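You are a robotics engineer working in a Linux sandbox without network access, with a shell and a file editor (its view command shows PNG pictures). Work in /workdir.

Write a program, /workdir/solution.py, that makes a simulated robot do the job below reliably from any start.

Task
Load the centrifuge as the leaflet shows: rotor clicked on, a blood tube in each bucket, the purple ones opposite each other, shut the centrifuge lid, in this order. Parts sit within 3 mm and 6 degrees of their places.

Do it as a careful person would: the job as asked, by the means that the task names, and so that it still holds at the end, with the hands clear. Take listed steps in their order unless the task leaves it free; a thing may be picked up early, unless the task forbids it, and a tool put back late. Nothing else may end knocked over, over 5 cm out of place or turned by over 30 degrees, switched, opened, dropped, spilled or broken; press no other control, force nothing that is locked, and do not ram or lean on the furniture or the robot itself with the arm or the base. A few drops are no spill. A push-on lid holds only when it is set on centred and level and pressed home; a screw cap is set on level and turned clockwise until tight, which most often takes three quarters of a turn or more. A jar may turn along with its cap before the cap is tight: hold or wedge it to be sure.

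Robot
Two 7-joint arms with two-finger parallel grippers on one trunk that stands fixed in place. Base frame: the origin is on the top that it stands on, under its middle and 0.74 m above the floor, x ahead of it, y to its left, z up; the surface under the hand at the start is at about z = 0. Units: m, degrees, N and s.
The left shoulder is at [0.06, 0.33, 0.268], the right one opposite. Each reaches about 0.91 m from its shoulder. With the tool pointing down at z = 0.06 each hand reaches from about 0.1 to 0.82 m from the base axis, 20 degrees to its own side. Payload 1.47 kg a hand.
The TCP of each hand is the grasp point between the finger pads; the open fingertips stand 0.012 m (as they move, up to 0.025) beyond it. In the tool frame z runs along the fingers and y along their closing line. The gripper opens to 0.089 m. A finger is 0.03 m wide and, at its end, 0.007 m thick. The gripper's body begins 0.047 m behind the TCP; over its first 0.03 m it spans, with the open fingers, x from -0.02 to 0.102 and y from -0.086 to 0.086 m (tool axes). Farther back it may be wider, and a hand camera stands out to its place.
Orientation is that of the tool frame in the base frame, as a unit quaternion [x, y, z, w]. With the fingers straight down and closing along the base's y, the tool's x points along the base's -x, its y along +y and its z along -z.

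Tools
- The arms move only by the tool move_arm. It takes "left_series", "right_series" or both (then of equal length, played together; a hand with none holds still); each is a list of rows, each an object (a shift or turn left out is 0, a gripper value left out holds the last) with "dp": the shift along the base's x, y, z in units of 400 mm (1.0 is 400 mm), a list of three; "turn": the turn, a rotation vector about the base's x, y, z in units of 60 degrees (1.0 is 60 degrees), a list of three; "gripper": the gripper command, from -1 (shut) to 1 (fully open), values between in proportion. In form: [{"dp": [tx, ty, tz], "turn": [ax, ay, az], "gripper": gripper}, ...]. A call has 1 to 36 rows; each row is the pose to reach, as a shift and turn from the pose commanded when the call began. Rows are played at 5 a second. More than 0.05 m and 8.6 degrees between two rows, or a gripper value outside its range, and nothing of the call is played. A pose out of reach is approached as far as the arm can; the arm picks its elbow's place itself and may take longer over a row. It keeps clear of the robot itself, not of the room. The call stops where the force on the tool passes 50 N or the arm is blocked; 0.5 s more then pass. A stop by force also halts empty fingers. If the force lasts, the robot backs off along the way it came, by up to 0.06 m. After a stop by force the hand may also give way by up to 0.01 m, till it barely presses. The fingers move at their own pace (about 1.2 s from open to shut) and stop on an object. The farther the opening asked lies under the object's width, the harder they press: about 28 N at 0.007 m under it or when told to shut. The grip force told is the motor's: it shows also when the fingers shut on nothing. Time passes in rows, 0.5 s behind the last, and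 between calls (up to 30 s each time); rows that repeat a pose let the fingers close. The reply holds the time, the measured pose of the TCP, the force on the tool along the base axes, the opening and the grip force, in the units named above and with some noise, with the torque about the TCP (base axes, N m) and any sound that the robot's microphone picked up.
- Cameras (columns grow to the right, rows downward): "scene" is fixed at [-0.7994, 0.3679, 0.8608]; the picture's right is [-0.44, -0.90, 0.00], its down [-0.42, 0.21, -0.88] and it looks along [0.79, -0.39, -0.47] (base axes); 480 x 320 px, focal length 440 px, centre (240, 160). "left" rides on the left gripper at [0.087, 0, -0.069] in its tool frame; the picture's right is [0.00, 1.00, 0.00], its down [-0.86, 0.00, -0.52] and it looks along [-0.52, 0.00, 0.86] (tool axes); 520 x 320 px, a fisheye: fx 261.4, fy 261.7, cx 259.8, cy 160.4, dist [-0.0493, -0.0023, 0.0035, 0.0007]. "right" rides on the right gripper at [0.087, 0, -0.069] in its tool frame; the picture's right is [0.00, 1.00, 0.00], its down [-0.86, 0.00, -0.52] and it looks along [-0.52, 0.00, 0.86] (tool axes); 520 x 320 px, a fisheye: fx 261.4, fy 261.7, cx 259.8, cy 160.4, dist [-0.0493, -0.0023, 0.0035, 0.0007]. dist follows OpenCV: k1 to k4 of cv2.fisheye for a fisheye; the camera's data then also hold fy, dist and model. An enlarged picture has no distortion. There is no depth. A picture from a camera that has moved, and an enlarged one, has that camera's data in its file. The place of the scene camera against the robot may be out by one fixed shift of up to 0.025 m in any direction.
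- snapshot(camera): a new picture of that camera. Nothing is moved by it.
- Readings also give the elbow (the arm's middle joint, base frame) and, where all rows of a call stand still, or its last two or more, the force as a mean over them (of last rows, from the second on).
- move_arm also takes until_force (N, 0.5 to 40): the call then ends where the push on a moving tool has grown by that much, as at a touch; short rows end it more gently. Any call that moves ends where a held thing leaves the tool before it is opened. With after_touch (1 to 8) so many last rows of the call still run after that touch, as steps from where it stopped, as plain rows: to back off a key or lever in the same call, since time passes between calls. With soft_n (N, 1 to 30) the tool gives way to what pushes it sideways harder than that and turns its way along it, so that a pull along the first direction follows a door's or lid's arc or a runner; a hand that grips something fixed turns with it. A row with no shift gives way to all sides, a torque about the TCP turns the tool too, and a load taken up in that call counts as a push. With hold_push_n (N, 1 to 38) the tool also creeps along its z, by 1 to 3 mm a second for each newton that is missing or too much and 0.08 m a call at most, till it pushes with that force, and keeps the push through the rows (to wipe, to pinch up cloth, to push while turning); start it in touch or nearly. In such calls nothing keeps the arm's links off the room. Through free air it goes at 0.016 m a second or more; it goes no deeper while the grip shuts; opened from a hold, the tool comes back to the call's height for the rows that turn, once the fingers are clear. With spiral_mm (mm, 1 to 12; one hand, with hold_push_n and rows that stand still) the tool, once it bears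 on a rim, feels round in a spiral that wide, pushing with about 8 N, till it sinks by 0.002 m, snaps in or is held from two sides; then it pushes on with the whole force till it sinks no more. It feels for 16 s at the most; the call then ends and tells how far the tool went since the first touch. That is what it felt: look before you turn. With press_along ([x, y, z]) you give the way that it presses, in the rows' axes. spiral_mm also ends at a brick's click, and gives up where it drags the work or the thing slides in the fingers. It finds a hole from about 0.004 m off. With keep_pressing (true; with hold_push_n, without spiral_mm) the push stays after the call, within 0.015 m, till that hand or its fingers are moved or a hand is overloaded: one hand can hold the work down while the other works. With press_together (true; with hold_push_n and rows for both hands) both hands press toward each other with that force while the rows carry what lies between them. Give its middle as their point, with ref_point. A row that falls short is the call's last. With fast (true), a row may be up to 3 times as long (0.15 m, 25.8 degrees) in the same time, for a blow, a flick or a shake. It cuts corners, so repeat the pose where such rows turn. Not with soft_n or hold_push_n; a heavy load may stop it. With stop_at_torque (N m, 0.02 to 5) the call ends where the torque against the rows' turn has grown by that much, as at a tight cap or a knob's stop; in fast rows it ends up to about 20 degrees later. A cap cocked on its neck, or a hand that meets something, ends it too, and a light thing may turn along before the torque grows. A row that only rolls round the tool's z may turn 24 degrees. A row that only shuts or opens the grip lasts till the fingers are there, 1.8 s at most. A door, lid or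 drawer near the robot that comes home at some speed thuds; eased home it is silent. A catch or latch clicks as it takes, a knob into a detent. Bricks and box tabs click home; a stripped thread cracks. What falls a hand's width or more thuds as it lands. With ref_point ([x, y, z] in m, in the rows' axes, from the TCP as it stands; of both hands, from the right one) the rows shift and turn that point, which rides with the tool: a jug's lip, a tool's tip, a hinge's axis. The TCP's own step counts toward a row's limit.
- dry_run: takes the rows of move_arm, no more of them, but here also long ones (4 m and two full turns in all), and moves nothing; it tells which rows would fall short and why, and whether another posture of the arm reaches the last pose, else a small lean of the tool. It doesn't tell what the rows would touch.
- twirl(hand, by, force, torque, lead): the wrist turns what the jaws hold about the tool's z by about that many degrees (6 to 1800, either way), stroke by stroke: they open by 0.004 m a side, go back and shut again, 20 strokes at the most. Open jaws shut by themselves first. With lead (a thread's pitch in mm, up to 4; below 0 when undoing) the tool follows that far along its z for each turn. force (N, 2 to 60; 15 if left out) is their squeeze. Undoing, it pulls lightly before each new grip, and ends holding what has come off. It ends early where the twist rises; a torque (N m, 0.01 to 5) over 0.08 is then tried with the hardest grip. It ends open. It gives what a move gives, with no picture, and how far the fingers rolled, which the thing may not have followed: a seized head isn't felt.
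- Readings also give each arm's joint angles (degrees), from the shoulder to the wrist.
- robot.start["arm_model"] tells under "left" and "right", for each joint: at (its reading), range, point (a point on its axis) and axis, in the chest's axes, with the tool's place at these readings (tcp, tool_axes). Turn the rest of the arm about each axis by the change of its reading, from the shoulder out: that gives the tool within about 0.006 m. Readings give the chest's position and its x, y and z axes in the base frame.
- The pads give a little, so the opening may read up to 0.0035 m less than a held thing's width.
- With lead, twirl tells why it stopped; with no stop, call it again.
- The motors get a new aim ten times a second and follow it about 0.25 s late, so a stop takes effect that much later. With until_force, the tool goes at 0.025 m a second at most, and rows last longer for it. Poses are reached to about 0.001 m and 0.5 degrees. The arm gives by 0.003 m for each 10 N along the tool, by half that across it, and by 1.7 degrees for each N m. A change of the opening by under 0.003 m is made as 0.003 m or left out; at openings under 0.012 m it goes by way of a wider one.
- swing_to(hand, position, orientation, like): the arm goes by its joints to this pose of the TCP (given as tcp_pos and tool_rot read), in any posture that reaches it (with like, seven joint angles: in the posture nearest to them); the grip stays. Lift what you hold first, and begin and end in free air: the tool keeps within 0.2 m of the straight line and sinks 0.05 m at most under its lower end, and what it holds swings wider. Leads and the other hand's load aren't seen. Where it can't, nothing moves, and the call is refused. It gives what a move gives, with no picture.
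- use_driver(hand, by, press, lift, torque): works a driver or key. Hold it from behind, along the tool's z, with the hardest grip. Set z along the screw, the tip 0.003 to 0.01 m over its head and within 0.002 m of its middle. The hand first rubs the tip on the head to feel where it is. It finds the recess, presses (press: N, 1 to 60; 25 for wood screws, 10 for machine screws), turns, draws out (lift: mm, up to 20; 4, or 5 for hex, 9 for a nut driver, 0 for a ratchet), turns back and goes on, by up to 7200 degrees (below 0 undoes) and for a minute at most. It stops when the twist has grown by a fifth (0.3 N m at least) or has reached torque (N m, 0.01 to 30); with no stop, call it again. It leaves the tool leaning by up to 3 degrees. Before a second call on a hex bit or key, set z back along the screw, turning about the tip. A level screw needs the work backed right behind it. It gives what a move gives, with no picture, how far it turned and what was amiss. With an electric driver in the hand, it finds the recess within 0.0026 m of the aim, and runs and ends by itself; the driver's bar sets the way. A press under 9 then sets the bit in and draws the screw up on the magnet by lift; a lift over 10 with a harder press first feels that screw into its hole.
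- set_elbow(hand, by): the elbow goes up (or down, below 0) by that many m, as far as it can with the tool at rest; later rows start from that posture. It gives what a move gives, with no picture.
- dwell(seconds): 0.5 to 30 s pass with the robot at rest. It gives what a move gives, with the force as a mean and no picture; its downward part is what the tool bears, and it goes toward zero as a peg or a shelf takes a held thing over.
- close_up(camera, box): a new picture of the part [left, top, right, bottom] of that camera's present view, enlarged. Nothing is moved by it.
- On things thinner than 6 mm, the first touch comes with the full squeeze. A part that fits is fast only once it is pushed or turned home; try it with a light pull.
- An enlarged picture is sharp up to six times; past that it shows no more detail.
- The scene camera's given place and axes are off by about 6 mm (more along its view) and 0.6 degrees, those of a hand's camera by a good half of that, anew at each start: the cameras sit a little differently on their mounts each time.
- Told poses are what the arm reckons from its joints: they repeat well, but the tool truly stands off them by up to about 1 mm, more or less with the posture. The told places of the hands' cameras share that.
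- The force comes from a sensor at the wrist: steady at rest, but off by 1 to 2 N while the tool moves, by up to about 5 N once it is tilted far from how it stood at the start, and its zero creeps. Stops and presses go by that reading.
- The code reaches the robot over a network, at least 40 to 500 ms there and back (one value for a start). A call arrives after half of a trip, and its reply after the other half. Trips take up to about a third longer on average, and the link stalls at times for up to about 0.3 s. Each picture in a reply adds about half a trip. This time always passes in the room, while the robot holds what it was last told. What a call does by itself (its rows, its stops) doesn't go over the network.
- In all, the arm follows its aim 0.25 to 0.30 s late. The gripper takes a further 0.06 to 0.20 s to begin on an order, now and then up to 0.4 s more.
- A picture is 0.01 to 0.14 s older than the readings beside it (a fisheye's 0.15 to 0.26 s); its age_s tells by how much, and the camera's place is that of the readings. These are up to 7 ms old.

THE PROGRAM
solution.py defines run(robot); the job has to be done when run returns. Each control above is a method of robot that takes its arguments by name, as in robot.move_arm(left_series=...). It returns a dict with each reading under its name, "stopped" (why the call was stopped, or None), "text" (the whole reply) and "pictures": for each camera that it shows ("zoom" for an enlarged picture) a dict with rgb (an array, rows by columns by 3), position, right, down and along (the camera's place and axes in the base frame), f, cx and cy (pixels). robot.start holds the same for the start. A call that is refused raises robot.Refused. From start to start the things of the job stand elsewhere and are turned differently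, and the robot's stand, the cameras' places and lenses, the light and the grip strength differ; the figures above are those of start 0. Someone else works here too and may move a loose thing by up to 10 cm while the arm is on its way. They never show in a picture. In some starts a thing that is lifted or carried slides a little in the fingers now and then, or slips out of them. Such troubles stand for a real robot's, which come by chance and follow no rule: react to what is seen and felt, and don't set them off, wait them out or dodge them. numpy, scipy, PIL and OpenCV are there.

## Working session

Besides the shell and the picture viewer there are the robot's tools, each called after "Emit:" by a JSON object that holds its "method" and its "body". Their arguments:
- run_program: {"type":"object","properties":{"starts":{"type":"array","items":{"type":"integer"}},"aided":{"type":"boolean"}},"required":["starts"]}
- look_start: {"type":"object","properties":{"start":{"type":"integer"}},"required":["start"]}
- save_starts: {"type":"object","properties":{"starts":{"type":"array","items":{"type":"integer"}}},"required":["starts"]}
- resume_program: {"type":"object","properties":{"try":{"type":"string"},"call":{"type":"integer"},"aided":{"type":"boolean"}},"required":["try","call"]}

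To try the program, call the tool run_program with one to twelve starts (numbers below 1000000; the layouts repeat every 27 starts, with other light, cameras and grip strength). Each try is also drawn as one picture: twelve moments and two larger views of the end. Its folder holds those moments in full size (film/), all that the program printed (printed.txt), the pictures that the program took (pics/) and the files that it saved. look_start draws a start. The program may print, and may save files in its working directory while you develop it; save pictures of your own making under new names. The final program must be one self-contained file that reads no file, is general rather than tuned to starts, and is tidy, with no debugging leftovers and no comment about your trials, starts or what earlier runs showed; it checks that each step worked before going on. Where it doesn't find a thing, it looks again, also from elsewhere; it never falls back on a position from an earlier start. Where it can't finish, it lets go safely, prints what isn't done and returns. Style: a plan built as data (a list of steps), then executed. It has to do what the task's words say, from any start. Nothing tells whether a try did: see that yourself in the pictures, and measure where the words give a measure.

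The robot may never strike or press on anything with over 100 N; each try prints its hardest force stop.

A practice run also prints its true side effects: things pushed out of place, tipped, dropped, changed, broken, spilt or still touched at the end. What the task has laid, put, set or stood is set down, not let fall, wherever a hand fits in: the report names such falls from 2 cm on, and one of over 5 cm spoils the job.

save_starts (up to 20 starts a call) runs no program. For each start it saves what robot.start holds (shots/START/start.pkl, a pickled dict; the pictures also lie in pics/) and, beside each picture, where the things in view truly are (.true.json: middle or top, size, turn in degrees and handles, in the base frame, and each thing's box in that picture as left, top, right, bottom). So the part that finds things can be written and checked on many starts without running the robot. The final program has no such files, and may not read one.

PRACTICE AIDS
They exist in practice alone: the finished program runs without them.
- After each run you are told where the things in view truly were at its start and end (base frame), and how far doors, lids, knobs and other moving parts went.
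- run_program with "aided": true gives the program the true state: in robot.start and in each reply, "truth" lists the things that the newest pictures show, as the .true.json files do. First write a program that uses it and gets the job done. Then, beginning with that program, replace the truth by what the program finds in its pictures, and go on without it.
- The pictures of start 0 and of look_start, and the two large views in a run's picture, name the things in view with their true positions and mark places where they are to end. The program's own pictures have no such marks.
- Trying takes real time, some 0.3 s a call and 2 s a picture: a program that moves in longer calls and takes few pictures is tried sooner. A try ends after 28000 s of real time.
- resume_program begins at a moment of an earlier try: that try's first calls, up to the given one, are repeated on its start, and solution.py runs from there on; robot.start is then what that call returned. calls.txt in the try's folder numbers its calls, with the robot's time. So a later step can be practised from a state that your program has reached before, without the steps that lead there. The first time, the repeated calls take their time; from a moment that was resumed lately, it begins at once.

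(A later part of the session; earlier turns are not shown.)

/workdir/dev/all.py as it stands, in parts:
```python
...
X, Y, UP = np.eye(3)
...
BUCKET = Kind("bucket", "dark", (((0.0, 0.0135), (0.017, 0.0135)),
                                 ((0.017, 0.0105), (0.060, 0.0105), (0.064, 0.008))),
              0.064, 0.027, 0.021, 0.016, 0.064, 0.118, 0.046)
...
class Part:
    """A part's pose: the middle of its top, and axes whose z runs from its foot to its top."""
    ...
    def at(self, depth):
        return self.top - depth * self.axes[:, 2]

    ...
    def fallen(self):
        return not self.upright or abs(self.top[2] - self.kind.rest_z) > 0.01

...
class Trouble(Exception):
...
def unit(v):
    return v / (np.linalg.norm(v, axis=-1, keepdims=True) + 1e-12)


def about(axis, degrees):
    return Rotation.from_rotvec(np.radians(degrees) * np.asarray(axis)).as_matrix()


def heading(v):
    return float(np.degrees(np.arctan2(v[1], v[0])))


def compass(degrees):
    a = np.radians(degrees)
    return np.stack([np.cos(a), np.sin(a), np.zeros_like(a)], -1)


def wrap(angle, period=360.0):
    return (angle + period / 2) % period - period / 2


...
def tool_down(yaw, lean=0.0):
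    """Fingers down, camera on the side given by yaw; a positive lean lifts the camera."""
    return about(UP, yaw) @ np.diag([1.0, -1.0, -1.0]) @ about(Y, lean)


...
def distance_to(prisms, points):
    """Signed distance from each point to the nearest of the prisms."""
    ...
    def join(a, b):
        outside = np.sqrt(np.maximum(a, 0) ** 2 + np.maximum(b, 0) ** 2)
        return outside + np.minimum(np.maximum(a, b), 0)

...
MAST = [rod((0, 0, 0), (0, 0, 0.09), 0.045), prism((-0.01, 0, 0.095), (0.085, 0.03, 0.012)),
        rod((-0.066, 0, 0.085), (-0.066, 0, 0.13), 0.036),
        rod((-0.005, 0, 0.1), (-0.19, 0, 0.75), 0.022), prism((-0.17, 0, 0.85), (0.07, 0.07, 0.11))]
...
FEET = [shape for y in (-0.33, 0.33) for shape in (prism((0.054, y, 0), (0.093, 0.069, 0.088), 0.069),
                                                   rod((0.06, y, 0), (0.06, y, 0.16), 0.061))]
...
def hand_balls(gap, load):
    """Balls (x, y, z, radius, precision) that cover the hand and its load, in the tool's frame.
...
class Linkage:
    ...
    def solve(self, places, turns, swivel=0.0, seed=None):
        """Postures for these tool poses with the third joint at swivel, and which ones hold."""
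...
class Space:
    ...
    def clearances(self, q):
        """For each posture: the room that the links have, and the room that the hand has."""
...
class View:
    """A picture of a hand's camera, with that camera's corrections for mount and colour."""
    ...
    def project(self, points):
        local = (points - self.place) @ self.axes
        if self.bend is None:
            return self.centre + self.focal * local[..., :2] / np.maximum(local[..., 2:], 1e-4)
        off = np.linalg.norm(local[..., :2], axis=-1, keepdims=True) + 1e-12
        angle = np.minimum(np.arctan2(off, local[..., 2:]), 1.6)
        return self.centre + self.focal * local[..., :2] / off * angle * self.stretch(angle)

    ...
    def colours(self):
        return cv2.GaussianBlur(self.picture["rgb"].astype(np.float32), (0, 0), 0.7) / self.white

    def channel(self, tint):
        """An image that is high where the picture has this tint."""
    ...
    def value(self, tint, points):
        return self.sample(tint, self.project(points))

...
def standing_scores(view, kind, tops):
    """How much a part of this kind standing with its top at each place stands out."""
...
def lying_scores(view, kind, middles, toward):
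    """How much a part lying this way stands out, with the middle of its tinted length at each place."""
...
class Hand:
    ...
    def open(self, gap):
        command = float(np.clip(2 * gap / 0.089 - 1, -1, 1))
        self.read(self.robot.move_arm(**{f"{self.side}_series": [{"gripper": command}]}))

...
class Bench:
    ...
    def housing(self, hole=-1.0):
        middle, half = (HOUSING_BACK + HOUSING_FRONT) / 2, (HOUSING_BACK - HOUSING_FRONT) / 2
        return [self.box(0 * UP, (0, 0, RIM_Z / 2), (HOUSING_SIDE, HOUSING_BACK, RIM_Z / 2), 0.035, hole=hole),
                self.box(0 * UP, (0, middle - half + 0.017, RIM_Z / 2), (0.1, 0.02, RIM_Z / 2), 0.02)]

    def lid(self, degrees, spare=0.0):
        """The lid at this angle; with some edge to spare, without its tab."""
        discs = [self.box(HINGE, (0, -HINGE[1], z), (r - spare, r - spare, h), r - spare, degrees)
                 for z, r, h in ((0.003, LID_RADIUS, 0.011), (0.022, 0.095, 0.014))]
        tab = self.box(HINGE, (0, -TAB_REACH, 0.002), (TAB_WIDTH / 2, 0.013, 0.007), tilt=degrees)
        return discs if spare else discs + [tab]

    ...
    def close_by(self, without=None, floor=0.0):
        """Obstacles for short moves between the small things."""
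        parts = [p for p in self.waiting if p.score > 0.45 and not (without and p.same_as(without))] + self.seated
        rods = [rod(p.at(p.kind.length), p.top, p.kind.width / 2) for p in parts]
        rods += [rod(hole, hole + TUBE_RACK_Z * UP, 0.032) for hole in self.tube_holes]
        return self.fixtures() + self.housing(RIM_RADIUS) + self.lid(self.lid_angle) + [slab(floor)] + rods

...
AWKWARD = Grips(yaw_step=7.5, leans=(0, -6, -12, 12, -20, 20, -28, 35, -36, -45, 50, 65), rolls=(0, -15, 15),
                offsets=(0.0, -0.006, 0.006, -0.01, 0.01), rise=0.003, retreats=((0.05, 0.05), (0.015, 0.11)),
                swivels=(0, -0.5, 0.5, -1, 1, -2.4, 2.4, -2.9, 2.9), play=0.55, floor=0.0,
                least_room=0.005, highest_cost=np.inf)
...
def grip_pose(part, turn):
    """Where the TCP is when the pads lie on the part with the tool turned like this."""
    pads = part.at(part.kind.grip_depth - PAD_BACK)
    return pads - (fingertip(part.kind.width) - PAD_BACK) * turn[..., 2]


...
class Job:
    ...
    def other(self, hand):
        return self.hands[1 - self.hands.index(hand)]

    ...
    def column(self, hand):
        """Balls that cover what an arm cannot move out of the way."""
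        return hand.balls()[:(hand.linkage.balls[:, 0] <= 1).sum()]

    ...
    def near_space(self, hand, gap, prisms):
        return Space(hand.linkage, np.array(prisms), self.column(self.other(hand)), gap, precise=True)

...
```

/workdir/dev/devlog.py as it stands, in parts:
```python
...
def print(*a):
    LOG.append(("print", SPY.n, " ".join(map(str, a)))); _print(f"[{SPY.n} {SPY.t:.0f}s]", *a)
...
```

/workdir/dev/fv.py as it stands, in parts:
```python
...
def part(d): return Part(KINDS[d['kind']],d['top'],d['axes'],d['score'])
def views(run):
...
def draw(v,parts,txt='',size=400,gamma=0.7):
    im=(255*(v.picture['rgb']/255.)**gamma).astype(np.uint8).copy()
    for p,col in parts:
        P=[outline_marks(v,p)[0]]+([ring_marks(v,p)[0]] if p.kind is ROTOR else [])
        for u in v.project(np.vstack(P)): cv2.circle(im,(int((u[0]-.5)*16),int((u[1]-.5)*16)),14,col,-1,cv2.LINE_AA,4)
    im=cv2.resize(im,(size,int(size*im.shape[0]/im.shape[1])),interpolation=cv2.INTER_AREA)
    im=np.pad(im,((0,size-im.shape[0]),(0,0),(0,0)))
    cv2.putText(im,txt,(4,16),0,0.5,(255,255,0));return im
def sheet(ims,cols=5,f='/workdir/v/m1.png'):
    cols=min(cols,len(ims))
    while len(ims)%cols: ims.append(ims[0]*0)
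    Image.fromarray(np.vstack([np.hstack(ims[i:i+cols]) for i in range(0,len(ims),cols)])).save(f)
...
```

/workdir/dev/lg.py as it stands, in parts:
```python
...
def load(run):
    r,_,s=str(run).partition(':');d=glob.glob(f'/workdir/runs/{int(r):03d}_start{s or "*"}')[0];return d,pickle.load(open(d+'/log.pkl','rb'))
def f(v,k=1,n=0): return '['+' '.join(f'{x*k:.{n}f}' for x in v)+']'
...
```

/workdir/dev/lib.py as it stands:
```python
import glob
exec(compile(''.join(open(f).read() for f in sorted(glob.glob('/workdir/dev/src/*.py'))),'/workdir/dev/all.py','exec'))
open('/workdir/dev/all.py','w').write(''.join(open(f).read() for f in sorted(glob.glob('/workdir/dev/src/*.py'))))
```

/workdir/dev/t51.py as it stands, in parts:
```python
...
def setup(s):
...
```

View /workdir/shots/81026/pics/000_scene.png

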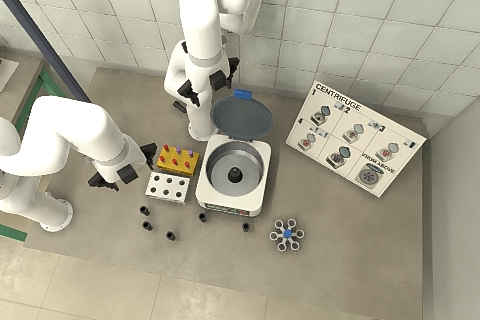

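```bash
cd /workdir/dev; cat > t57.py <<'E'
"""unusual grasps of standing buckets: geometry, gap, outcome"""
import sys,glob
from lg import *
for d in sorted(glob.glob('/workdir/runs/02[3-9]_start*'))+sorted(glob.glob('/workdir/runs/03*_start*')):
    try: L=pickle.load(open(d+'/log.pkl','rb'))
    except Exception: continue
    for i,e in enumerate(L):
        if e[0]=='enter' and e[2]=='grasp':
            ch=next(x for x in L[i::-1] if x[0]=='chosen')
            fit=next(x for x in L[i::-1] if x[0]=='fit_part')
            if ch[2]['kind']!='bucket' or ch[2]['axes'][2,2]<0.9: continue
            h=ch[3];calls=[x for x in L[i:i+12] if x[0]=='call']
            g0=calls[0][4][h+'_finger_gap']
            if g0>0.046: continue
            T=ch[5];p=np.array(calls[1][4][h+'_tcp_pos']);top=fit[2]['seen']['top']
            pads=p+0.0157*T[:,2];off=(pads-top)
            out=[]
            for x in L[i:]:
                if x[0]=='print': out.append(x[2][-40:]);break
                if x[0]=='enter' and x[2] in('check_seat','set_down'): out.append(x[2]);break
            held=next((x for x in L[i:i+40] if x[0]=='fit_part' and x[2]['free']=='held'),None)
            tilt=np.degrees(np.arccos(min(1,held[2]['seen']['axes'][:,2]@held[2]['guess']['axes'][:,2]))) if held else -1
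            print(d[14:],e[1],h[0],f(top[:2],1000),f'lean {np.degrees(np.arcsin(T[2,0])):.0f} roll {np.degrees(np.arcsin(T[2,1])):.0f} off {1000*off[:2]@T[:2,0]/np.linalg.norm(T[:2,0]):.0f} dz {1000*off[2]:.0f} gap {1000*calls[2][4][h+"_finger_gap"]:.1f}','STOP' if calls[1][4]['stopped'] else '',f'tilt {tilt:.0f}',out)
E
python3 t57.py; python3 - <<'E'
from lg import *
d,L=load('32:81004')
for e in L:
    if e[0]=='call' and e[1] in(170,178,188): print(e[4]['text'][:700],'\n')
E
```

```text
023_start310015 165 r [91 237] lean -20 roll 0 off 7 dz -5 gap 26.8  tilt 0 ['check_seat']
023_start310015 199 l [170 407] lean -36 roll 0 off 7 dz -5 gap 26.8  tilt 0 ['check_seat']
024_start1203 179 l [54 -242] lean -20 roll 0 off 7 dz -6 gap 26.9  tilt 0 ['check_seat']
024_start150003 182 l [166 -289] lean -6 roll 0 off 7 dz -5 gap 27.2  tilt 2 ['check_seat']
024_start277777 146 r [91 237] lean -20 roll 0 off 7 dz -5 gap 26.8  tilt 1 ['check_seat']
024_start277777 289 l [170 408] lean -45 roll 0 off 1 dz -5 gap 26.0  tilt 1 [' in ring 6: no free way for the left arm']
024_start8415 147 l [167 -289] lean -6 roll 0 off 8 dz -5 gap 26.7  tilt 0 ['check_seat']
024_start999001 151 r [89 237] lean -20 roll 0 off 7 dz -5 gap 26.2  tilt 0 ['check_seat']
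024_start999001 187 l [171 407] lean -45 roll 0 off -0 dz -5 gap 25.9  tilt 0 ['check_seat']
026_start3025 155 l [171 408] lean -45 roll 0 off -0 dz -5 gap 26.0  tilt 0 ['check_seat']
026_start3025 198 r [89 237] lean -20 roll 0 off -0 dz -5 gap 26.4  tilt -1 ['DROP bucket [0.171 0.22  0.224]']
027_start7102 157 l [171 408] lean -36 roll 0 off 7 dz -5 gap 26.0  tilt 0 ['check_seat']
027_start7102 182 r [91 236] lean -20 roll 0 off 7 dz -4 gap 26.8  tilt 0 ['check_seat']
027_start7910 134 r [510 236] lean 12 roll -15 off 0 dz -5 gap 28.0  tilt 0 ['check_seat']
029_start10804 171 l [168 -294] lean -6 roll 0 off 7 dz -5 gap 26.4  tilt 0 ['check_seat']
029_start10821 229 r [125 267] lean -12 roll -15 off 7 dz -5 gap 29.2  tilt 7 ['check_seat']
029_start21621 265 r [122 266] lean -12 roll -15 off 7 dz -6 gap 28.9  tilt 0 [' 6: the bucket has tipped in the fingers']
031_start27004 191 l [168 -294] lean -6 roll 0 off 5 dz -5 gap 26.8  tilt 0 ['check_seat']
031_start27016 214 l [156 -297] lean 20 roll 14 off -9 dz -5 gap 27.9  tilt 0 ['check_seat']
031_start27018 143 l [167 -288] lean -6 roll 0 off 6 dz -5 gap 26.9  tilt 0 ['check_seat']
031_start27021 175 r [124 268] lean -20 roll -14 off 10 dz -5 gap 28.8  tilt 9 ['check_seat']
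031_start27023 149 l [149 -275] lean 0 roll 15 off 9 dz -5 gap 29.1  tilt 13 [' 5: the bucket has tipped in the fingers']
031_start54021 190 r [125 266] lean -20 roll -14 off 6 dz -5 gap 28.0  tilt 6 ['check_seat']
031_start54023 168 l [150 -274] lean -12 roll 0 off 6 dz -5 gap 26.4  tilt 0 ['check_seat']
032_start108001 156 r [91 237] lean -20 roll 0 off 0 dz -5 gap 26.8  tilt 1 ['check_seat']
032_start108001 185 l [170 406] lean -45 roll 0 off -0 dz -5 gap 26.0  tilt 0 ['check_seat']
032_start81001 164 r [91 238] lean -20 roll 0 off 0 dz -5 gap 26.7  tilt 0 ['check_seat']
032_start81001 192 l [169 408] lean -45 roll 0 off 0 dz -5 gap 26.0  tilt 0 ['check_seat']
032_start81004 186 l [166 -294] lean -20 roll 14 off 2 dz 1 gap 40.8 STOP tilt -1 ['in ring 6: the fingers missed the bucket']
032_start81004 201 l [167 -294] lean -6 roll -15 off -6 dz -6 gap 28.8  tilt -1 ['6: the bucket slipped out of the fingers']
032_start81016 178 l [157 -296] lean 0 roll -15 off 10 dz -5 gap 29.7  tilt 0 [' 6: the bucket has tipped in the fingers']
032_start81018 176 l [167 -288] lean -12 roll 0 off 5 dz -5 gap 26.2  tilt 0 ['check_seat']
032_start81021 186 r [124 268] lean -20 roll -14 off 10 dz -5 gap 28.9  tilt 8 ['check_seat']
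032_start81023 142 l [148 -274] lean -20 roll 0 off 6 dz -5 gap 26.4  tilt 0 ['check_seat']
left hand would fall short: row 5, 6 (row 5: the arm would meet the other arm; short by 0.042 m and 0.0 degrees; no clear posture reaches the last pose from here; it does with the tool turned by [-14.0, -6.0, 1.0] degrees about the base axes) 

left hand would fall short: row 3, 5, 6 (row 3: the arm would meet the robot's body; short by 0.005 m and 0.0 degrees; no clear posture reaches the last pose from here; it does with the tool turned by [-15.0, -2.0, 1.0] degrees about the base axes) 

t: 346.9
left_tcp_pos: [0.1667, -0.285, 0.0793]
left_tool_rot: [0.893, 0.395, -0.108, 0.184]
left_ft_force: [-1.3, 0.6, 1.1]
left_torque: [0.0, -0.14, 0.09]
left_finger_gap: 0.0408
left_grasp_force: 0.1
left_joint angles: [77.6, 28.8, 2.8, 113.2, 21.6, 15.4, 107.7]
left_elbow: [0.0981, 0.1472, 0.4999]
right_tcp_pos: [-0.1149, -0.2037, 0.5887]
right_tool_rot: [0.76, 0.626, 0.173, 0.023]
right_ft_force: [1.1, -0.2, -0.1]
right_torque: [0.04, 0.14, 0.01]
right_finger_gap: 0.0376
right_grasp_force: 0.0
right_joint angles: [77.0, -35.0, 37.4, 72.4, 1.0, 132.3, 31.7]
right_elbow: [-0.001, -0.4529, 0.532]
left joints allow a turn about the tool's z of: [60.0, -10.0]
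chest position: [0.0001, 0.0002, 
```

```bash
cd /workdir/dev; cat > t58.py <<'E'
"""raw clearances of candidate grips for a tight bucket"""
from t51 import *
job=setup(S);B=job.bench;p=Part(BUCKET,np.array([X0,Y0,0.064]),np.eye(3),1.0)
gap=AWKWARD.gap(BUCKET);hb=hand_balls(gap,None);rows=[]
for hand in job.hands:
  col=job.column(job.other(hand));own=job.column(hand)
  for lean in (0,-4,-8,-12,-16,-20,-24,-28,-36,-45,6,12,20,28,35):
    for roll in (0,-7,7):
      yaws=np.arange(0,360,7.5)
      for off in (0,.006,-.006,.009,-.009):
        T=np.array([tool_down(y,lean)@about(X,roll) for y in yaws]);at=grip_pose(p,T)+off*compass(yaws)+0.003*UP
        over=at-T[:,:,2]*((0.135-at[:,2])/-T[:,2,2])[:,None]
        R=[]
        for P in (at,(at+over)/2,over):
            c=P[:,None]+hb[:,:3]@T.transpose(0,2,1)
            a=((cdist(c.reshape(-1,3),col[:,:3])-col[:,3]).min(1).reshape(c.shape[:2])-hb[:,3]).min(1)
            R.append([a]+[(distance_to(pr,c)-hb[:,3]).min(1) for pr in (FEET,B.housing()+B.lid(100),MAST)])
        R=np.min(R,0).T
        good=(R[:,0]>0.015)&(R[:,1:].min(1)>0.001)
        if not good.any(): continue
        for sw in AWKWARD.swivels:
            q,ok=hand.linkage.solve(at[good],T[good],sw)
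            arm=job.near_space(hand,gap,B.close_by()).clearances(q)[:,0]
            for k,i in enumerate(np.where(good)[0]):
                if ok[k] and arm[k]>0.004: rows.append((min(R[i,0]-0.02,R[i,1],R[i,2],R[i,3],arm[k]),hand.side[0],lean,roll,wrap(yaws[i]),off,R[i],arm[k],sw,np.degrees(q[k]).round()))
for roll in (0,7):
    seen=set();n=0
    for r in sorted(rows,key=lambda r:-r[0]):
        key=(r[1],r[2],abs(r[5]))
        if abs(r[3])!=roll or key in seen: continue
        seen.add(key);n+=1
        if n<=9: print(f'{r[0]*1000:.0f}',*r[1:6],'arm/feet/housing/mast',(r[6]*1000).round(),f'links {r[7]*1000:.0f}',r[8],r[9])
    print()
E
for a in "4 0.167 -0.294" "16 0.156 -0.296"; do echo $a; python3 t58.py $a; done > /tmp/a.txt &
for a in "21 0.125 0.267" "23 0.149 -0.273" ; do echo $a; python3 t58.py $a; done > /tmp/b.txt; wait; cat /tmp/a.txt /tmp/b.txt
```

```text
4 0.167 -0.294
2 l -8 0 52.5 0.006 arm/feet/housing/mast [ 23.   8.   2. 211.] links 34 0 [ 78.  37.   0.  93.   9.  45. 125.]
2 l -4 0 -30.0 0.009 arm/feet/housing/mast [ 23.   2.   7. 246.] links 22 0 [79. 45.  0. 77.  3. 61. 47.]
2 l -8 0 -30.0 0.009 arm/feet/housing/mast [ 27.   3.   2. 249.] links 32 0 [78. 47.  0. 72.  6. 66. 45.]
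-1 l -4 0 60.0 0.006 arm/feet/housing/mast [ 19.   5.   3. 204.] links 22 0 [ 79.  38.   0.  90.   3.  49. 137.]
-2 l -8 0 52.5 0 arm/feet/housing/mast [ 18.   2.   5. 215.] links 29 0 [ 78.  37.   0.  92.   8.  46. 125.]
-2 l 0 0 -30.0 0.009 arm/feet/housing/mast [ 18.   1.  12. 241.] links 13 0 [80. 42.  0. 82.  0. 56. 50.]

7 l -4 -7 -15.0 0.009 arm/feet/housing/mast [ 28.   8.   7. 225.] links 37 0 [77. 39.  0. 90.  9. 48. 57.]
5 l -4 -7 -15.0 0.006 arm/feet/housing/mast [ 26.   5.   7. 223.] links 35 0 [78. 38.  0. 90.  9. 48. 57.]
5 l 0 -7 -22.5 0.009 arm/feet/housing/mast [ 27.   5.  14. 230.] links 29 0 [78. 38.  0. 91.  6. 45. 52.]
2 l 0 -7 -22.5 0.006 arm/feet/housing/mast [ 26.   2.  14. 228.] links 27 0 [79. 37.  0. 92.  6. 45. 52.]
2 l -4 7 52.5 0 arm/feet/housing/mast [ 22.   2.   7. 224.] links 30 0 [ 78.  43.   0.  79.   9.  60. 125.]
2 l -12 -7 52.5 0.006 arm/feet/housing/mast [ 22.   7.   3. 200.] links 38 0 [ 79.  32.   0. 103.   8.  31. 126.]
1 l -16 -7 52.5 0 arm/feet/housing/mast [ 24.   1.   4. 199.] links 44 0 [ 79.  32.   0. 105.  15.  28. 120.]
1 l 6 7 150.0 -0.006 arm/feet/housing/mast [ 21.   1.   4. 201.] links 40 0 [  77.   41.    0.   85.   11.   54. -139.]
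1 l 6 7 150.0 -0.009 arm/feet/housing/mast [ 21.   3.   1. 202.] links 40 0 [  77.   41.    0.   84.   11.   54. -140.]

16 0.156 -0.296

2 r 35 -7 -180.0 -0.009 arm/feet/housing/mast [530.   2.   9. 239.] links 5 -1 [  51.  -36.  -57.  168.  -19.   71. -157.]
1 r 35 -7 -172.5 -0.006 arm/feet/housing/mast [522.   2.   1. 229.] links 5 0.5 [-20. -24.  29. 168.  17.  71. 167.]
-4 l -12 7 0.0 0.009 arm/feet/housing/mast [ 16.   2.   2. 227.] links 37 0 [77. 51.  0. 65. 10. 73. 72.]

21 0.125 0.267

3 l -20 7 -45.0 0.009 arm/feet/housing/mast [421.   4.   3. 154.] links 18 -1 [ 96. -70. -57. 177. -46.  90.  46.]
3 r -20 7 -45.0 0.009 arm/feet/housing/mast [ 26.   4.   3. 154.] links 55 0 [ 81.  26.   0. 115.  30.  24. 102.]
3 l -20 7 -52.5 0.006 arm/feet/housing/mast [411.   3.   4. 148.] links 14 -1 [100. -73. -57. 178. -48.  93.  43.]
2 r -20 7 -52.5 0.006 arm/feet/housing/mast [ 22.   3.   4. 148.] links 52 0 [ 83.  25.   0. 117.  26.  20. 113.]
1 l -24 7 -45.0 0.006 arm/feet/housing/mast [413.   1.   2. 150.] links 24 -0.5 [ 75. -46. -29. 177. -23.  73.  24.]
1 r -24 7 -45.0 0.006 arm/feet/housing/mast [ 32.   1.   2. 150.] links 50 0 [ 81.  26.   0. 116.  41.  23.  92.]
-2 r -16 7 -45.0 0.009 arm/feet/housing/mast [ 18.   4.   7. 157.] links 45 0 [ 82.  26.   0. 114.  20.  26. 111.]

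23 0.149 -0.273
7 l -28 0 67.5 0.009 arm/feet/housing/mast [ 39.   7.   9. 143.] links 55 0 [ 80.  26.   0. 117.  49.  20. 103.]
7 r -28 0 67.5 0.009 arm/feet/housing/mast [398.   7.   9. 143.] links 31 0 [ 51. -33.   0. 174.  -8.  67. -11.]
7 l -24 0 67.5 0.009 arm/feet/housing/mast [ 38.   7.  11. 146.] links 56 0 [ 80.  26.   0. 115.  37.  22. 115.]
7 r -24 0 67.5 0.009 arm/feet/housing/mast [404.   7.  11. 146.] links 30 0 [ 50. -40.   0. 177.  -8.  66. -13.]
7 l -20 0 67.5 0.009 arm/feet/housing/mast [ 38.   7.  10. 150.] links 57 0 [ 79.  27.   0. 113.  26.  25. 124.]
7 r -20 0 67.5 0.009 arm/feet/housing/mast [410.   7.  10. 150.] links 30 -1 [ 93. -69. -57. 176. -49.  90.  20.]
6 l -16 0 67.5 0.009 arm/feet/housing/mast [ 31.   6.  11. 152.] links 52 0 [ 79.  28.   0. 110.  18.  29. 132.]
4 l -12 0 67.5 0.009 arm/feet/housing/mast [ 24.   6.  13. 155.] links 41 0 [ 80.  29.   0. 107.  12.  34. 138.]
4 l -28 0 67.5 0.006 arm/feet/housing/mast [ 36.   4.  11. 144.] links 55 0 [ 80.  26.   0. 116.  49.  20. 104.]

7 l -8 7 67.5 0.009 arm/feet/housing/mast [ 27.   7.   8. 169.] links 41 0 [ 78.  34.   0.  98.  14.  47. 135.]
6 l -16 -7 60.0 0.009 arm/feet/housing/mast [ 26.   9.   6. 156.] links 49 0 [ 80.  27.   0. 114.  12.  23. 131.]
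6 l -36 -7 67.5 0.009 arm/feet/housing/mast [ 38.   6.   6. 120.] links 42 0 [ 84.  26.   0. 118.  86.  10.  71.]
6 r -36 -7 67.5 0.009 arm/feet/housing/mast [372.   6.   6. 120.] links 30 0 [ 60. -22.   0. 169. -12.  68.  -2.]
6 l -28 -7 67.5 0.009 arm/feet/housing/mast [ 38.   6.  14. 128.] links 55 0 [ 83.  25.   0. 120.  48.   9. 107.]
6 r -28 -7 67.5 0.009 arm/feet/housing/mast [385.   6.  14. 128.] links 30 0 [ 58. -35.   0. 175. -12.  67.  -3.]
6 r 28 -7 -112.5 -0.009 arm/feet/housing/mast [430.   8.   6. 173.] links 9 0 [ 44. -30.   0. 172.  -5.  67. 161.]
6 l -24 -7 67.5 0.009 arm/feet/housing/mast [ 38.   6.  19. 132.] links 57 0 [ 82.  25.   0. 120.  29.  12. 124.]
6 r -24 -7 67.5 0.009 arm/feet/housing/mast [392.   6.  19. 132.] links 30 -0.5 [ 80. -46. -29. 177. -30.  73.  11.]
```

```bash
cd /workdir/dev; head -40 t49.py; cat fv.py | head -40; cat pics.py | head -30; cat e7.py; ls /workdir/runs | awk -F_ '{print $1}' | uniq -c | tail -12; du -sh /workdir/runs
```

```text
"""planning of recoveries"""
from mock import *
def setup(s,kind):
    d=vis.start(s);c,r,b=vis.cframe(s);c=c+0.012*b;T=vis.truth(s)
    job=Job(Mock(d));fake(job);B=job.bench=Bench(c,heading(r));B.rotor_degrees=B.degrees
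    for hand in job.hands:
        if rolls_over(hand,job.far_space(hand,job.column(job.other(hand))),c+RIM_Z*UP) is not None: hand.spindle=c
    job.last_hand=job.hands[0]
    P=[Part(k,level(t['centre'],k.rest_z),np.eye(3),1.0) for t in T for k in [{'rotor':ROTOR,'bucket':BUCKET,'blood tube':RED}.get(t['name'])] if k and t['tilt']<10]
    P.sort(key=lambda p:p.kind is not ROTOR)
    if kind is BUCKET: B.vacated=[p for p in P if p.kind is not RED];B.waiting=[p for p in P if p.kind is RED]
    else: tubes=[p for p in P if p.kind is RED];B.vacated=[p for p in P if p not in tubes[:2]];B.waiting=[replace(p,kind=PURPLE) for p in tubes[:2]]
    B.seated=[B.seat(ROTOR,0,c)]+[B.seat(BUCKET,n,c) for n in range(5 if kind is BUCKET else 6)]+([B.seat(RED,n,c) for n in(1,2,4)] if kind is RED else [])
    def nosearch(*a): raise Trouble('unreachable')
    job.search=nosearch
    return job,P
def recover(job,part):
    B=job.bench;B.waiting.append(part);out=[];k=part.kind
    try:
        for _ in range(4):
            w=job.choose(k,5);h=w.hand;h.gap=w.grips.gap(k);job.approach(h,w.postures);B.waiting.remove(w.goal);h.gap=k.width
            h.load=gripped(w.goal,w.places[2],w.turns[2]);put(h,w.postures[-1])
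            out.append(f"{h.side[0]}{'U' if w.grips is USUAL else 'A' if w.grips is AWKWARD else 'R' if w.grips is RAISING else 'S'}{lean_of(w.turns[0])}:{w.cost:.0f}")
            v=job.plan_seating(h,h.load,5);done=bool(v);v=v or job.plan_standing(h,h.load) or job.plan_laying(h,h.load)
            out.append(('seat' if done else 'stand' if v.goal.upright else 'lay')+str(lean_of(v.turns[0])))
            job.approach(h,v.postures);h.load=None;put(h,v.postures[0])
            if done: break
            B.waiting.append(v.goal)
    except Trouble as e: out.append('!!'+str(e))
    return ' '.join(out)
if __name__=='__main__':
    if sys.argv[1]=='26':
      for toward in (26,206):
        job,P=setup(26,BUCKET);t0=time.time()
        print(toward,recover(job,lying(BUCKET,0.032,np.array([-0.077,0.299,0.012]),toward)),f'{time.time()-t0:.0f}s',flush=True)
    rng=np.random.default_rng(int(sys.argv[1]))
    for s in range(int(sys.argv[1])%2,27,2):
        for kind in (BUCKET,RED):
            job,P=setup(s,kind);B=job.bench
            while 1:
"""overlay logged fits on their pictures: fv.py RUN call call ..."""
import sys
from lib import *
from pics import *
from lg import load
KINDS={k.name:k for k in STOCK}
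def part(d): return Part(KINDS[d['kind']],d['top'],d['axes'],d['score'])
def views(run):
    d,L=load(run);P=run_pics(run);cal={};out={};last=None
    for e in L:
        if e[0]=='call' and e[1] in P: last=P[e[1]]['side']
        if e[0]=='fit_centrifuge': cal[last]=dict(fix=e[2][0])
        if e[0]=='fit_part': cal[last]['white']=e[2]['white']
    for n,p in P.items():
        c=cal.get(p['side'],{});out[n]=View(p,c.get('fix',np.zeros(6)),c.get('white',np.ones(3)))
    return L,out
def draw(v,parts,txt='',size=400,gamma=0.7):
    im=(255*(v.picture['rgb']/255.)**gamma).astype(np.uint8).copy()
    for p,col in parts:
        P=[outline_marks(v,p)[0]]+([ring_marks(v,p)[0]] if p.kind is ROTOR else [])
        for u in v.project(np.vstack(P)): cv2.circle(im,(int((u[0]-.5)*16),int((u[1]-.5)*16)),14,col,-1,cv2.LINE_AA,4)
    im=cv2.resize(im,(size,int(size*im.shape[0]/im.shape[1])),interpolation=cv2.INTER_AREA)
    im=np.pad(im,((0,size-im.shape[0]),(0,0),(0,0)))
    cv2.putText(im,txt,(4,16),0,0.5,(255,255,0));return im
def sheet(ims,cols=5,f='/workdir/v/m1.png'):
    cols=min(cols,len(ims))
    while len(ims)%cols: ims.append(ims[0]*0)
    Image.fromarray(np.vstack([np.hstack(ims[i:i+cols]) for i in range(0,len(ims),cols)])).save(f)
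if __name__=='__main__':
    L,V=views(sys.argv[1]);ims=[]
    for n in map(int,sys.argv[2:]):
        n=max(k for k in V if k<=n)
        F=[e[2] for e in L if e[0]=='fit_part' and e[1]==n]
        ims.append(draw(V[n],[(part(f['seen']),(0,255,0)) for f in F],f"{n} "+' '.join(f"{f['share']:.2f}" for f in F)))
    sheet(ims)
import json,glob,numpy as np,os
from PIL import Image
def pic(f):
    j=json.load(open(f[:-4]+'.json'))
    p={k:(np.array(v) if isinstance(v,list) else v) for k,v in j.items()}
    p['rgb']=np.array(Image.open(f).convert('RGB'));return p
def run_pics(run):
    """call number -> picture"""
    from lg import load
    d,L=load(run);files=sorted(f for f in glob.glob(d+'/pics/*.png') if not os.path.basename(f).startswith('000'))
    out={};k=0
    for e in L:
        if e[0]=='call' and e[2] in('close_up','snapshot'):
            meta=list(e[5].values())[0]
            while k<len(files):
                j=json.load(open(files[k][:-4]+'.json'));k+=1
                pos=j.get('position') or j.get('camera',{}).get('position')
                if np.allclose(pos,meta['position'],atol=2e-4) and abs(j['f']-meta['f'])<0.5:
                    out[e[1]]=dict(meta,rgb=np.array(Image.open(files[k-1]).convert('RGB')),side=e[3]['camera']);break
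    return out

_go, _DROPS = Job.go, {}
def go(self, hand, goal):
    if not _DROPS:
        rng = _DROPS["rng"] = np.random.default_rng(int(abs(self.hands[0].lens["position"][0]) * 1e6 + self.hands[0].lens["f"] * 1e3))
        _DROPS.update(n=0, at={int(rng.integers(2, 8)), int(rng.integers(9, 15))})
    if hand.load and self.bench:
        _DROPS["n"] += 1
        if _DROPS["n"] in _DROPS["at"]:
            first = self.far_space(hand).route(hand.posture, goal, hand.barred)[0]
            for f in [*_DROPS["rng"].uniform(0.2, 0.9, 10), 0.1, 0.0]:
                q = hand.posture + f * (first - hand.posture)
                if distance_to(self.bench.housing(), level(hand.linkage.tool(q[None])[0], np.array([0.05])))[0] > 0.05: break
            hand.swing(q); hand.open(0.05); self.robot.dwell(seconds=1); print("DROP", hand.load.kind.name, hand.place.round(3)); self.check_load(hand)
    _go(self, hand, goal)
Job.go = go
     12 020
      1 021
      1 022
      3 023
     12 024
      8 025
      6 026
     12 027
     12 029
      1 030
     10 031
     12 032
3.2G	/workdir/runs
```

```bash
cd /workdir/dev; cat > t59.py <<'E'
"""collect accepted fits of fallen parts"""
from fv import *
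import pickle,glob
out=[]
for d in sorted(glob.glob('/workdir/runs/02[4-9]_start*'))+sorted(glob.glob('/workdir/runs/03*_start*')):
    run=d[14:17]+':'+d.split('start')[1]
    try: _,L=load(run)
    except Exception: continue
    F=[e for e in L if e[0]=='fit_part' and e[2]['free']=='fallen' and e[2]['share']>0.45 and part(e[2]['seen']).fallen]
    if not F: continue
    L,V=views(run)
    for e in F:
        if e[1] in V:
            v=V[e[1]];out.append((run,e[1],e[2]['seen'],e[2]['share'],v.picture,v.place,v.axes,v.white,e[2]['gap']))
    print(run,len(F),end='; ',flush=True)
pickle.dump(out,open('/tmp/fallen.pkl','wb'));print(len(out))
E
python3 t59.py
```

```text
026:3023 9; 026:3025 40; 026:3029 5; 026:3032 60; 026:3036 13; 026:3042 32; 027:7203 33; 027:7304 1; 027:7910 3; 029:10822 24; 031:27001 49; 031:27026 10; 032:81004 43; 032:81026 2; 317
```

```bash
cd /workdir/dev; cat > t60.py <<'E'
from fv import *
import pickle
D=pickle.load(open('/tmp/fallen.pkl','rb'))
def view(x):
    v=View(x[4],white=x[7]);v.place,v.axes=x[5],x[6];return v
def feats(x):
    v=view(x);p=part(x[2]);k=p.kind
    if p.upright: sc=standing_scores(v,k,p.top[None])[0]
    else: sc=lying_scores(v,k,p.at(k.tinted_length/2)[None],heading(-p.axes[:,2]))[0]
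    across=unit(np.cross(p.at(.03)-v.place,p.axes[:,2]))
    pts=np.array([p.at(d)+a*across for d in np.linspace(.005,k.tinted_length-.005,12) for a in(-.006,0,.006)])
    l=v.value('light',pts);u=np.clip(v.project(pts).astype(int),0,v.size-1);c=v.colours[u[:,1],u[:,0]]
    sat=((c.max(1)-c.min(1))/(c.max(1)+10))
    return sc,np.percentile(l,90)-np.median(v.channel('light')),np.percentile(l,90)-np.percentile(l,10),np.percentile(sat,80)
if __name__=='__main__':
    B=[x for x in D if x[2]['kind']=='bucket' and x[3]>0.5]
    F=np.array([feats(x) for x in B]);o=np.argsort(-F[:,0]);print(len(B))
    a,b=map(int,sys.argv[1:3])
    sheet([draw(view(B[i]),[(part(B[i][2]),(0,255,0))],f"{n} s{B[i][3]:.2f} "+' '.join(f'{y:.2f}' for y in F[i]),size=250) for n,i in list(enumerate(o))[a:b]],cols=8)
E
python3 t60.py 0 48
```

```text
193
```

View /workdir/v/m1.png

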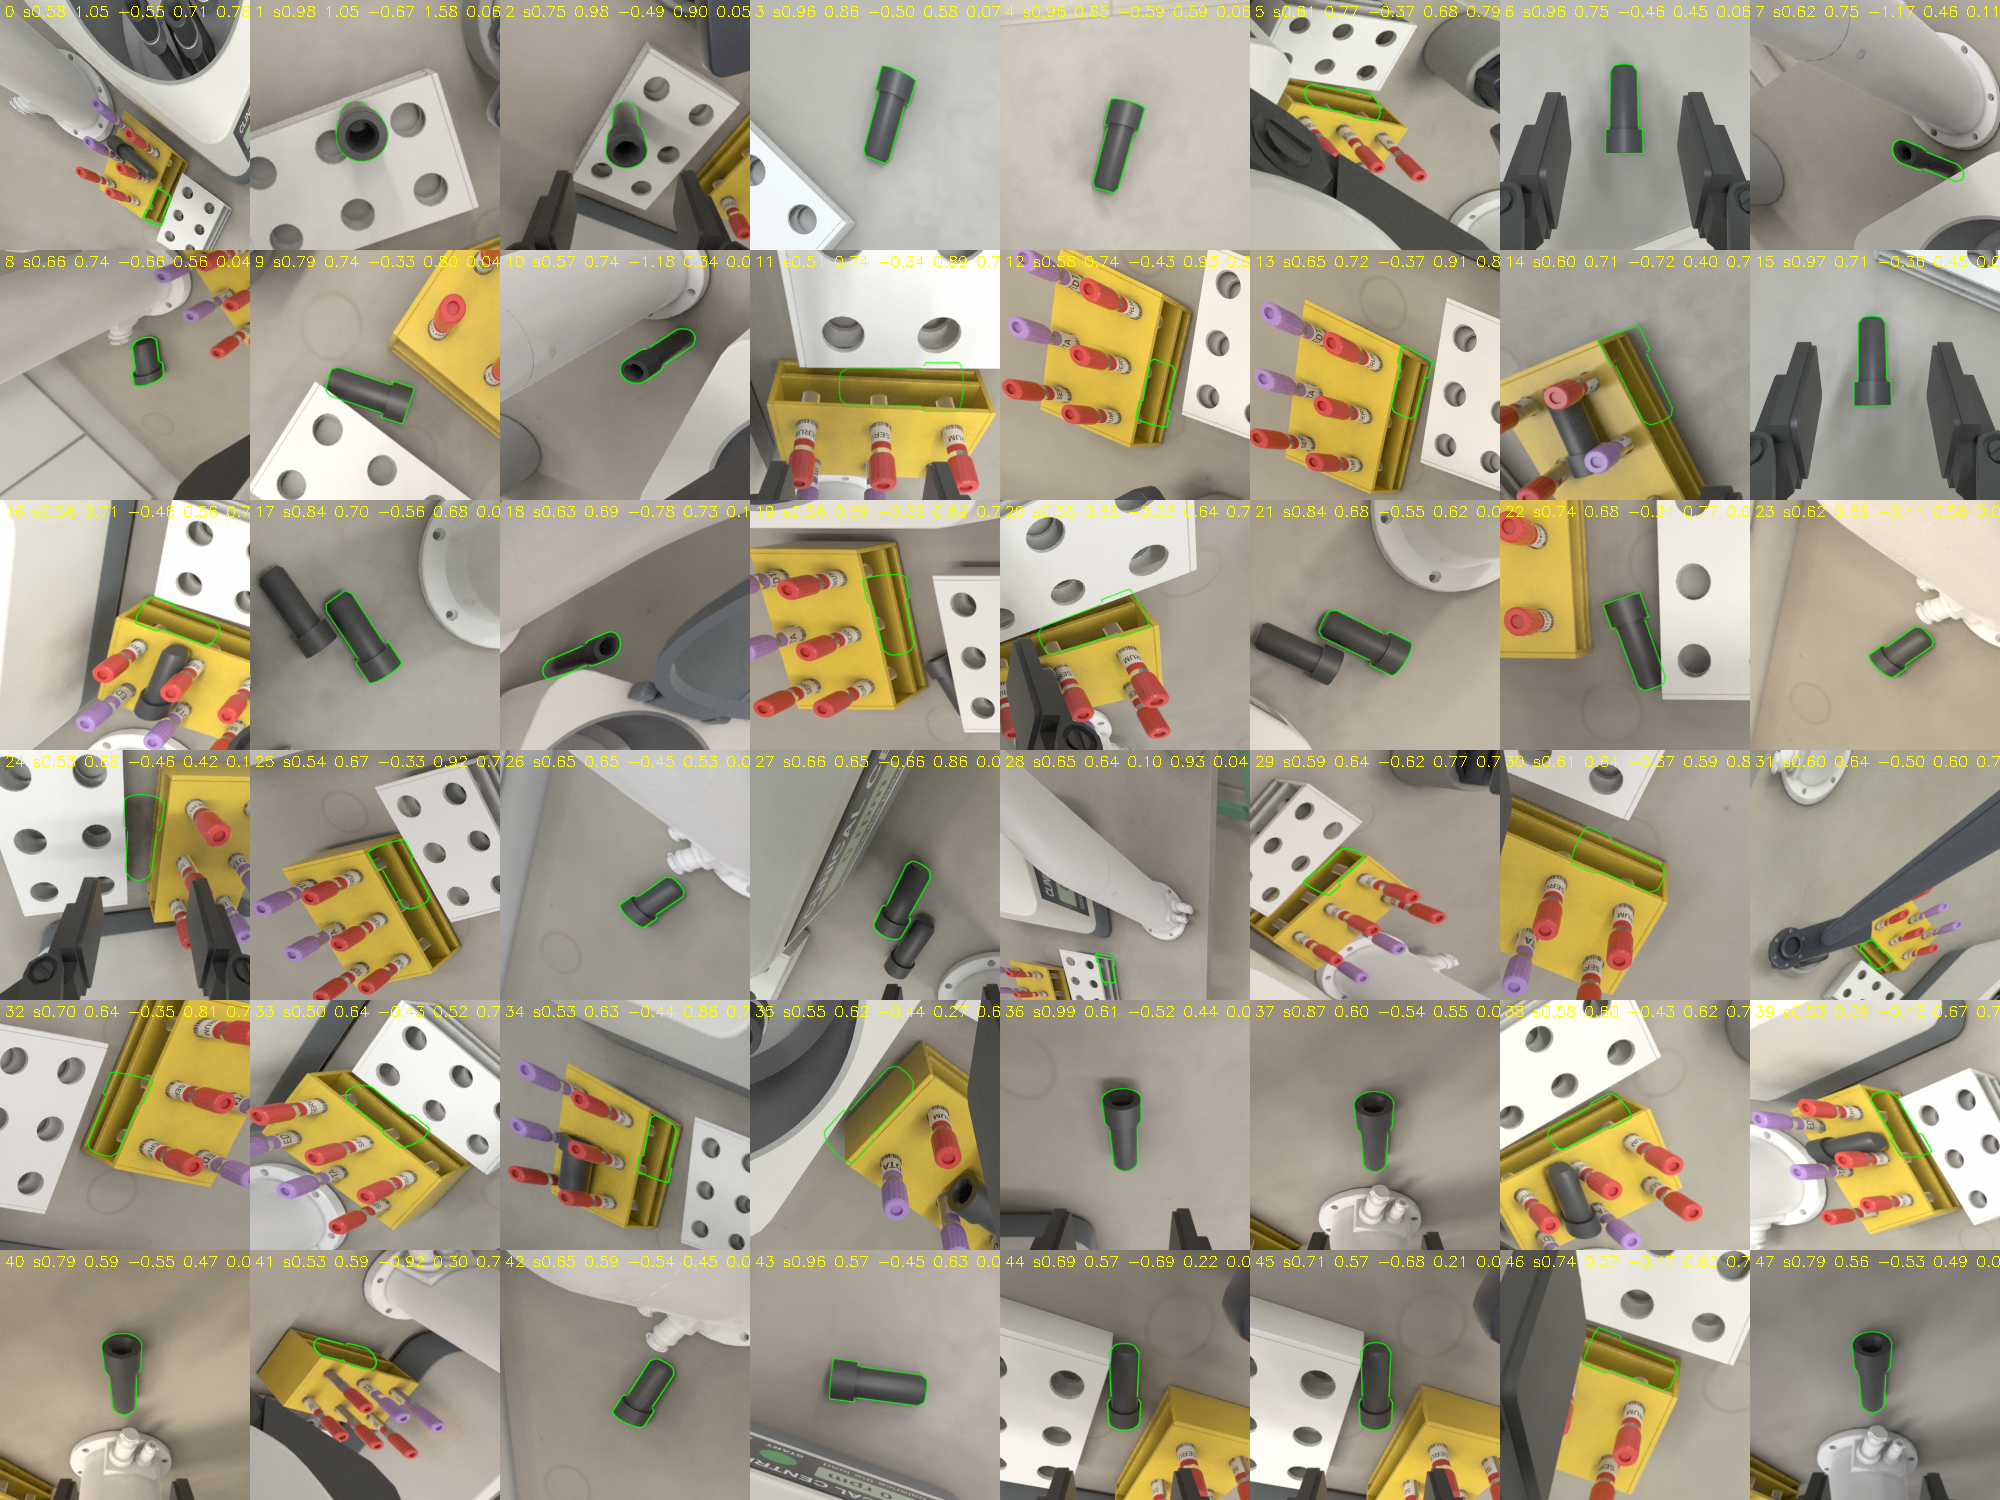

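```bash
cd /workdir/dev; sed -i 's/B=\[x for x in D if x\[2\]\[.kind.\]==.bucket. and x\[3\]>0.5\]/B=[x for x in D if x[2]["kind"]=="bucket" and x[3]>0.5 and feats(x)[3]<0.4]/' t60.py; python3 t60.py 30 94
```

```text
108
```

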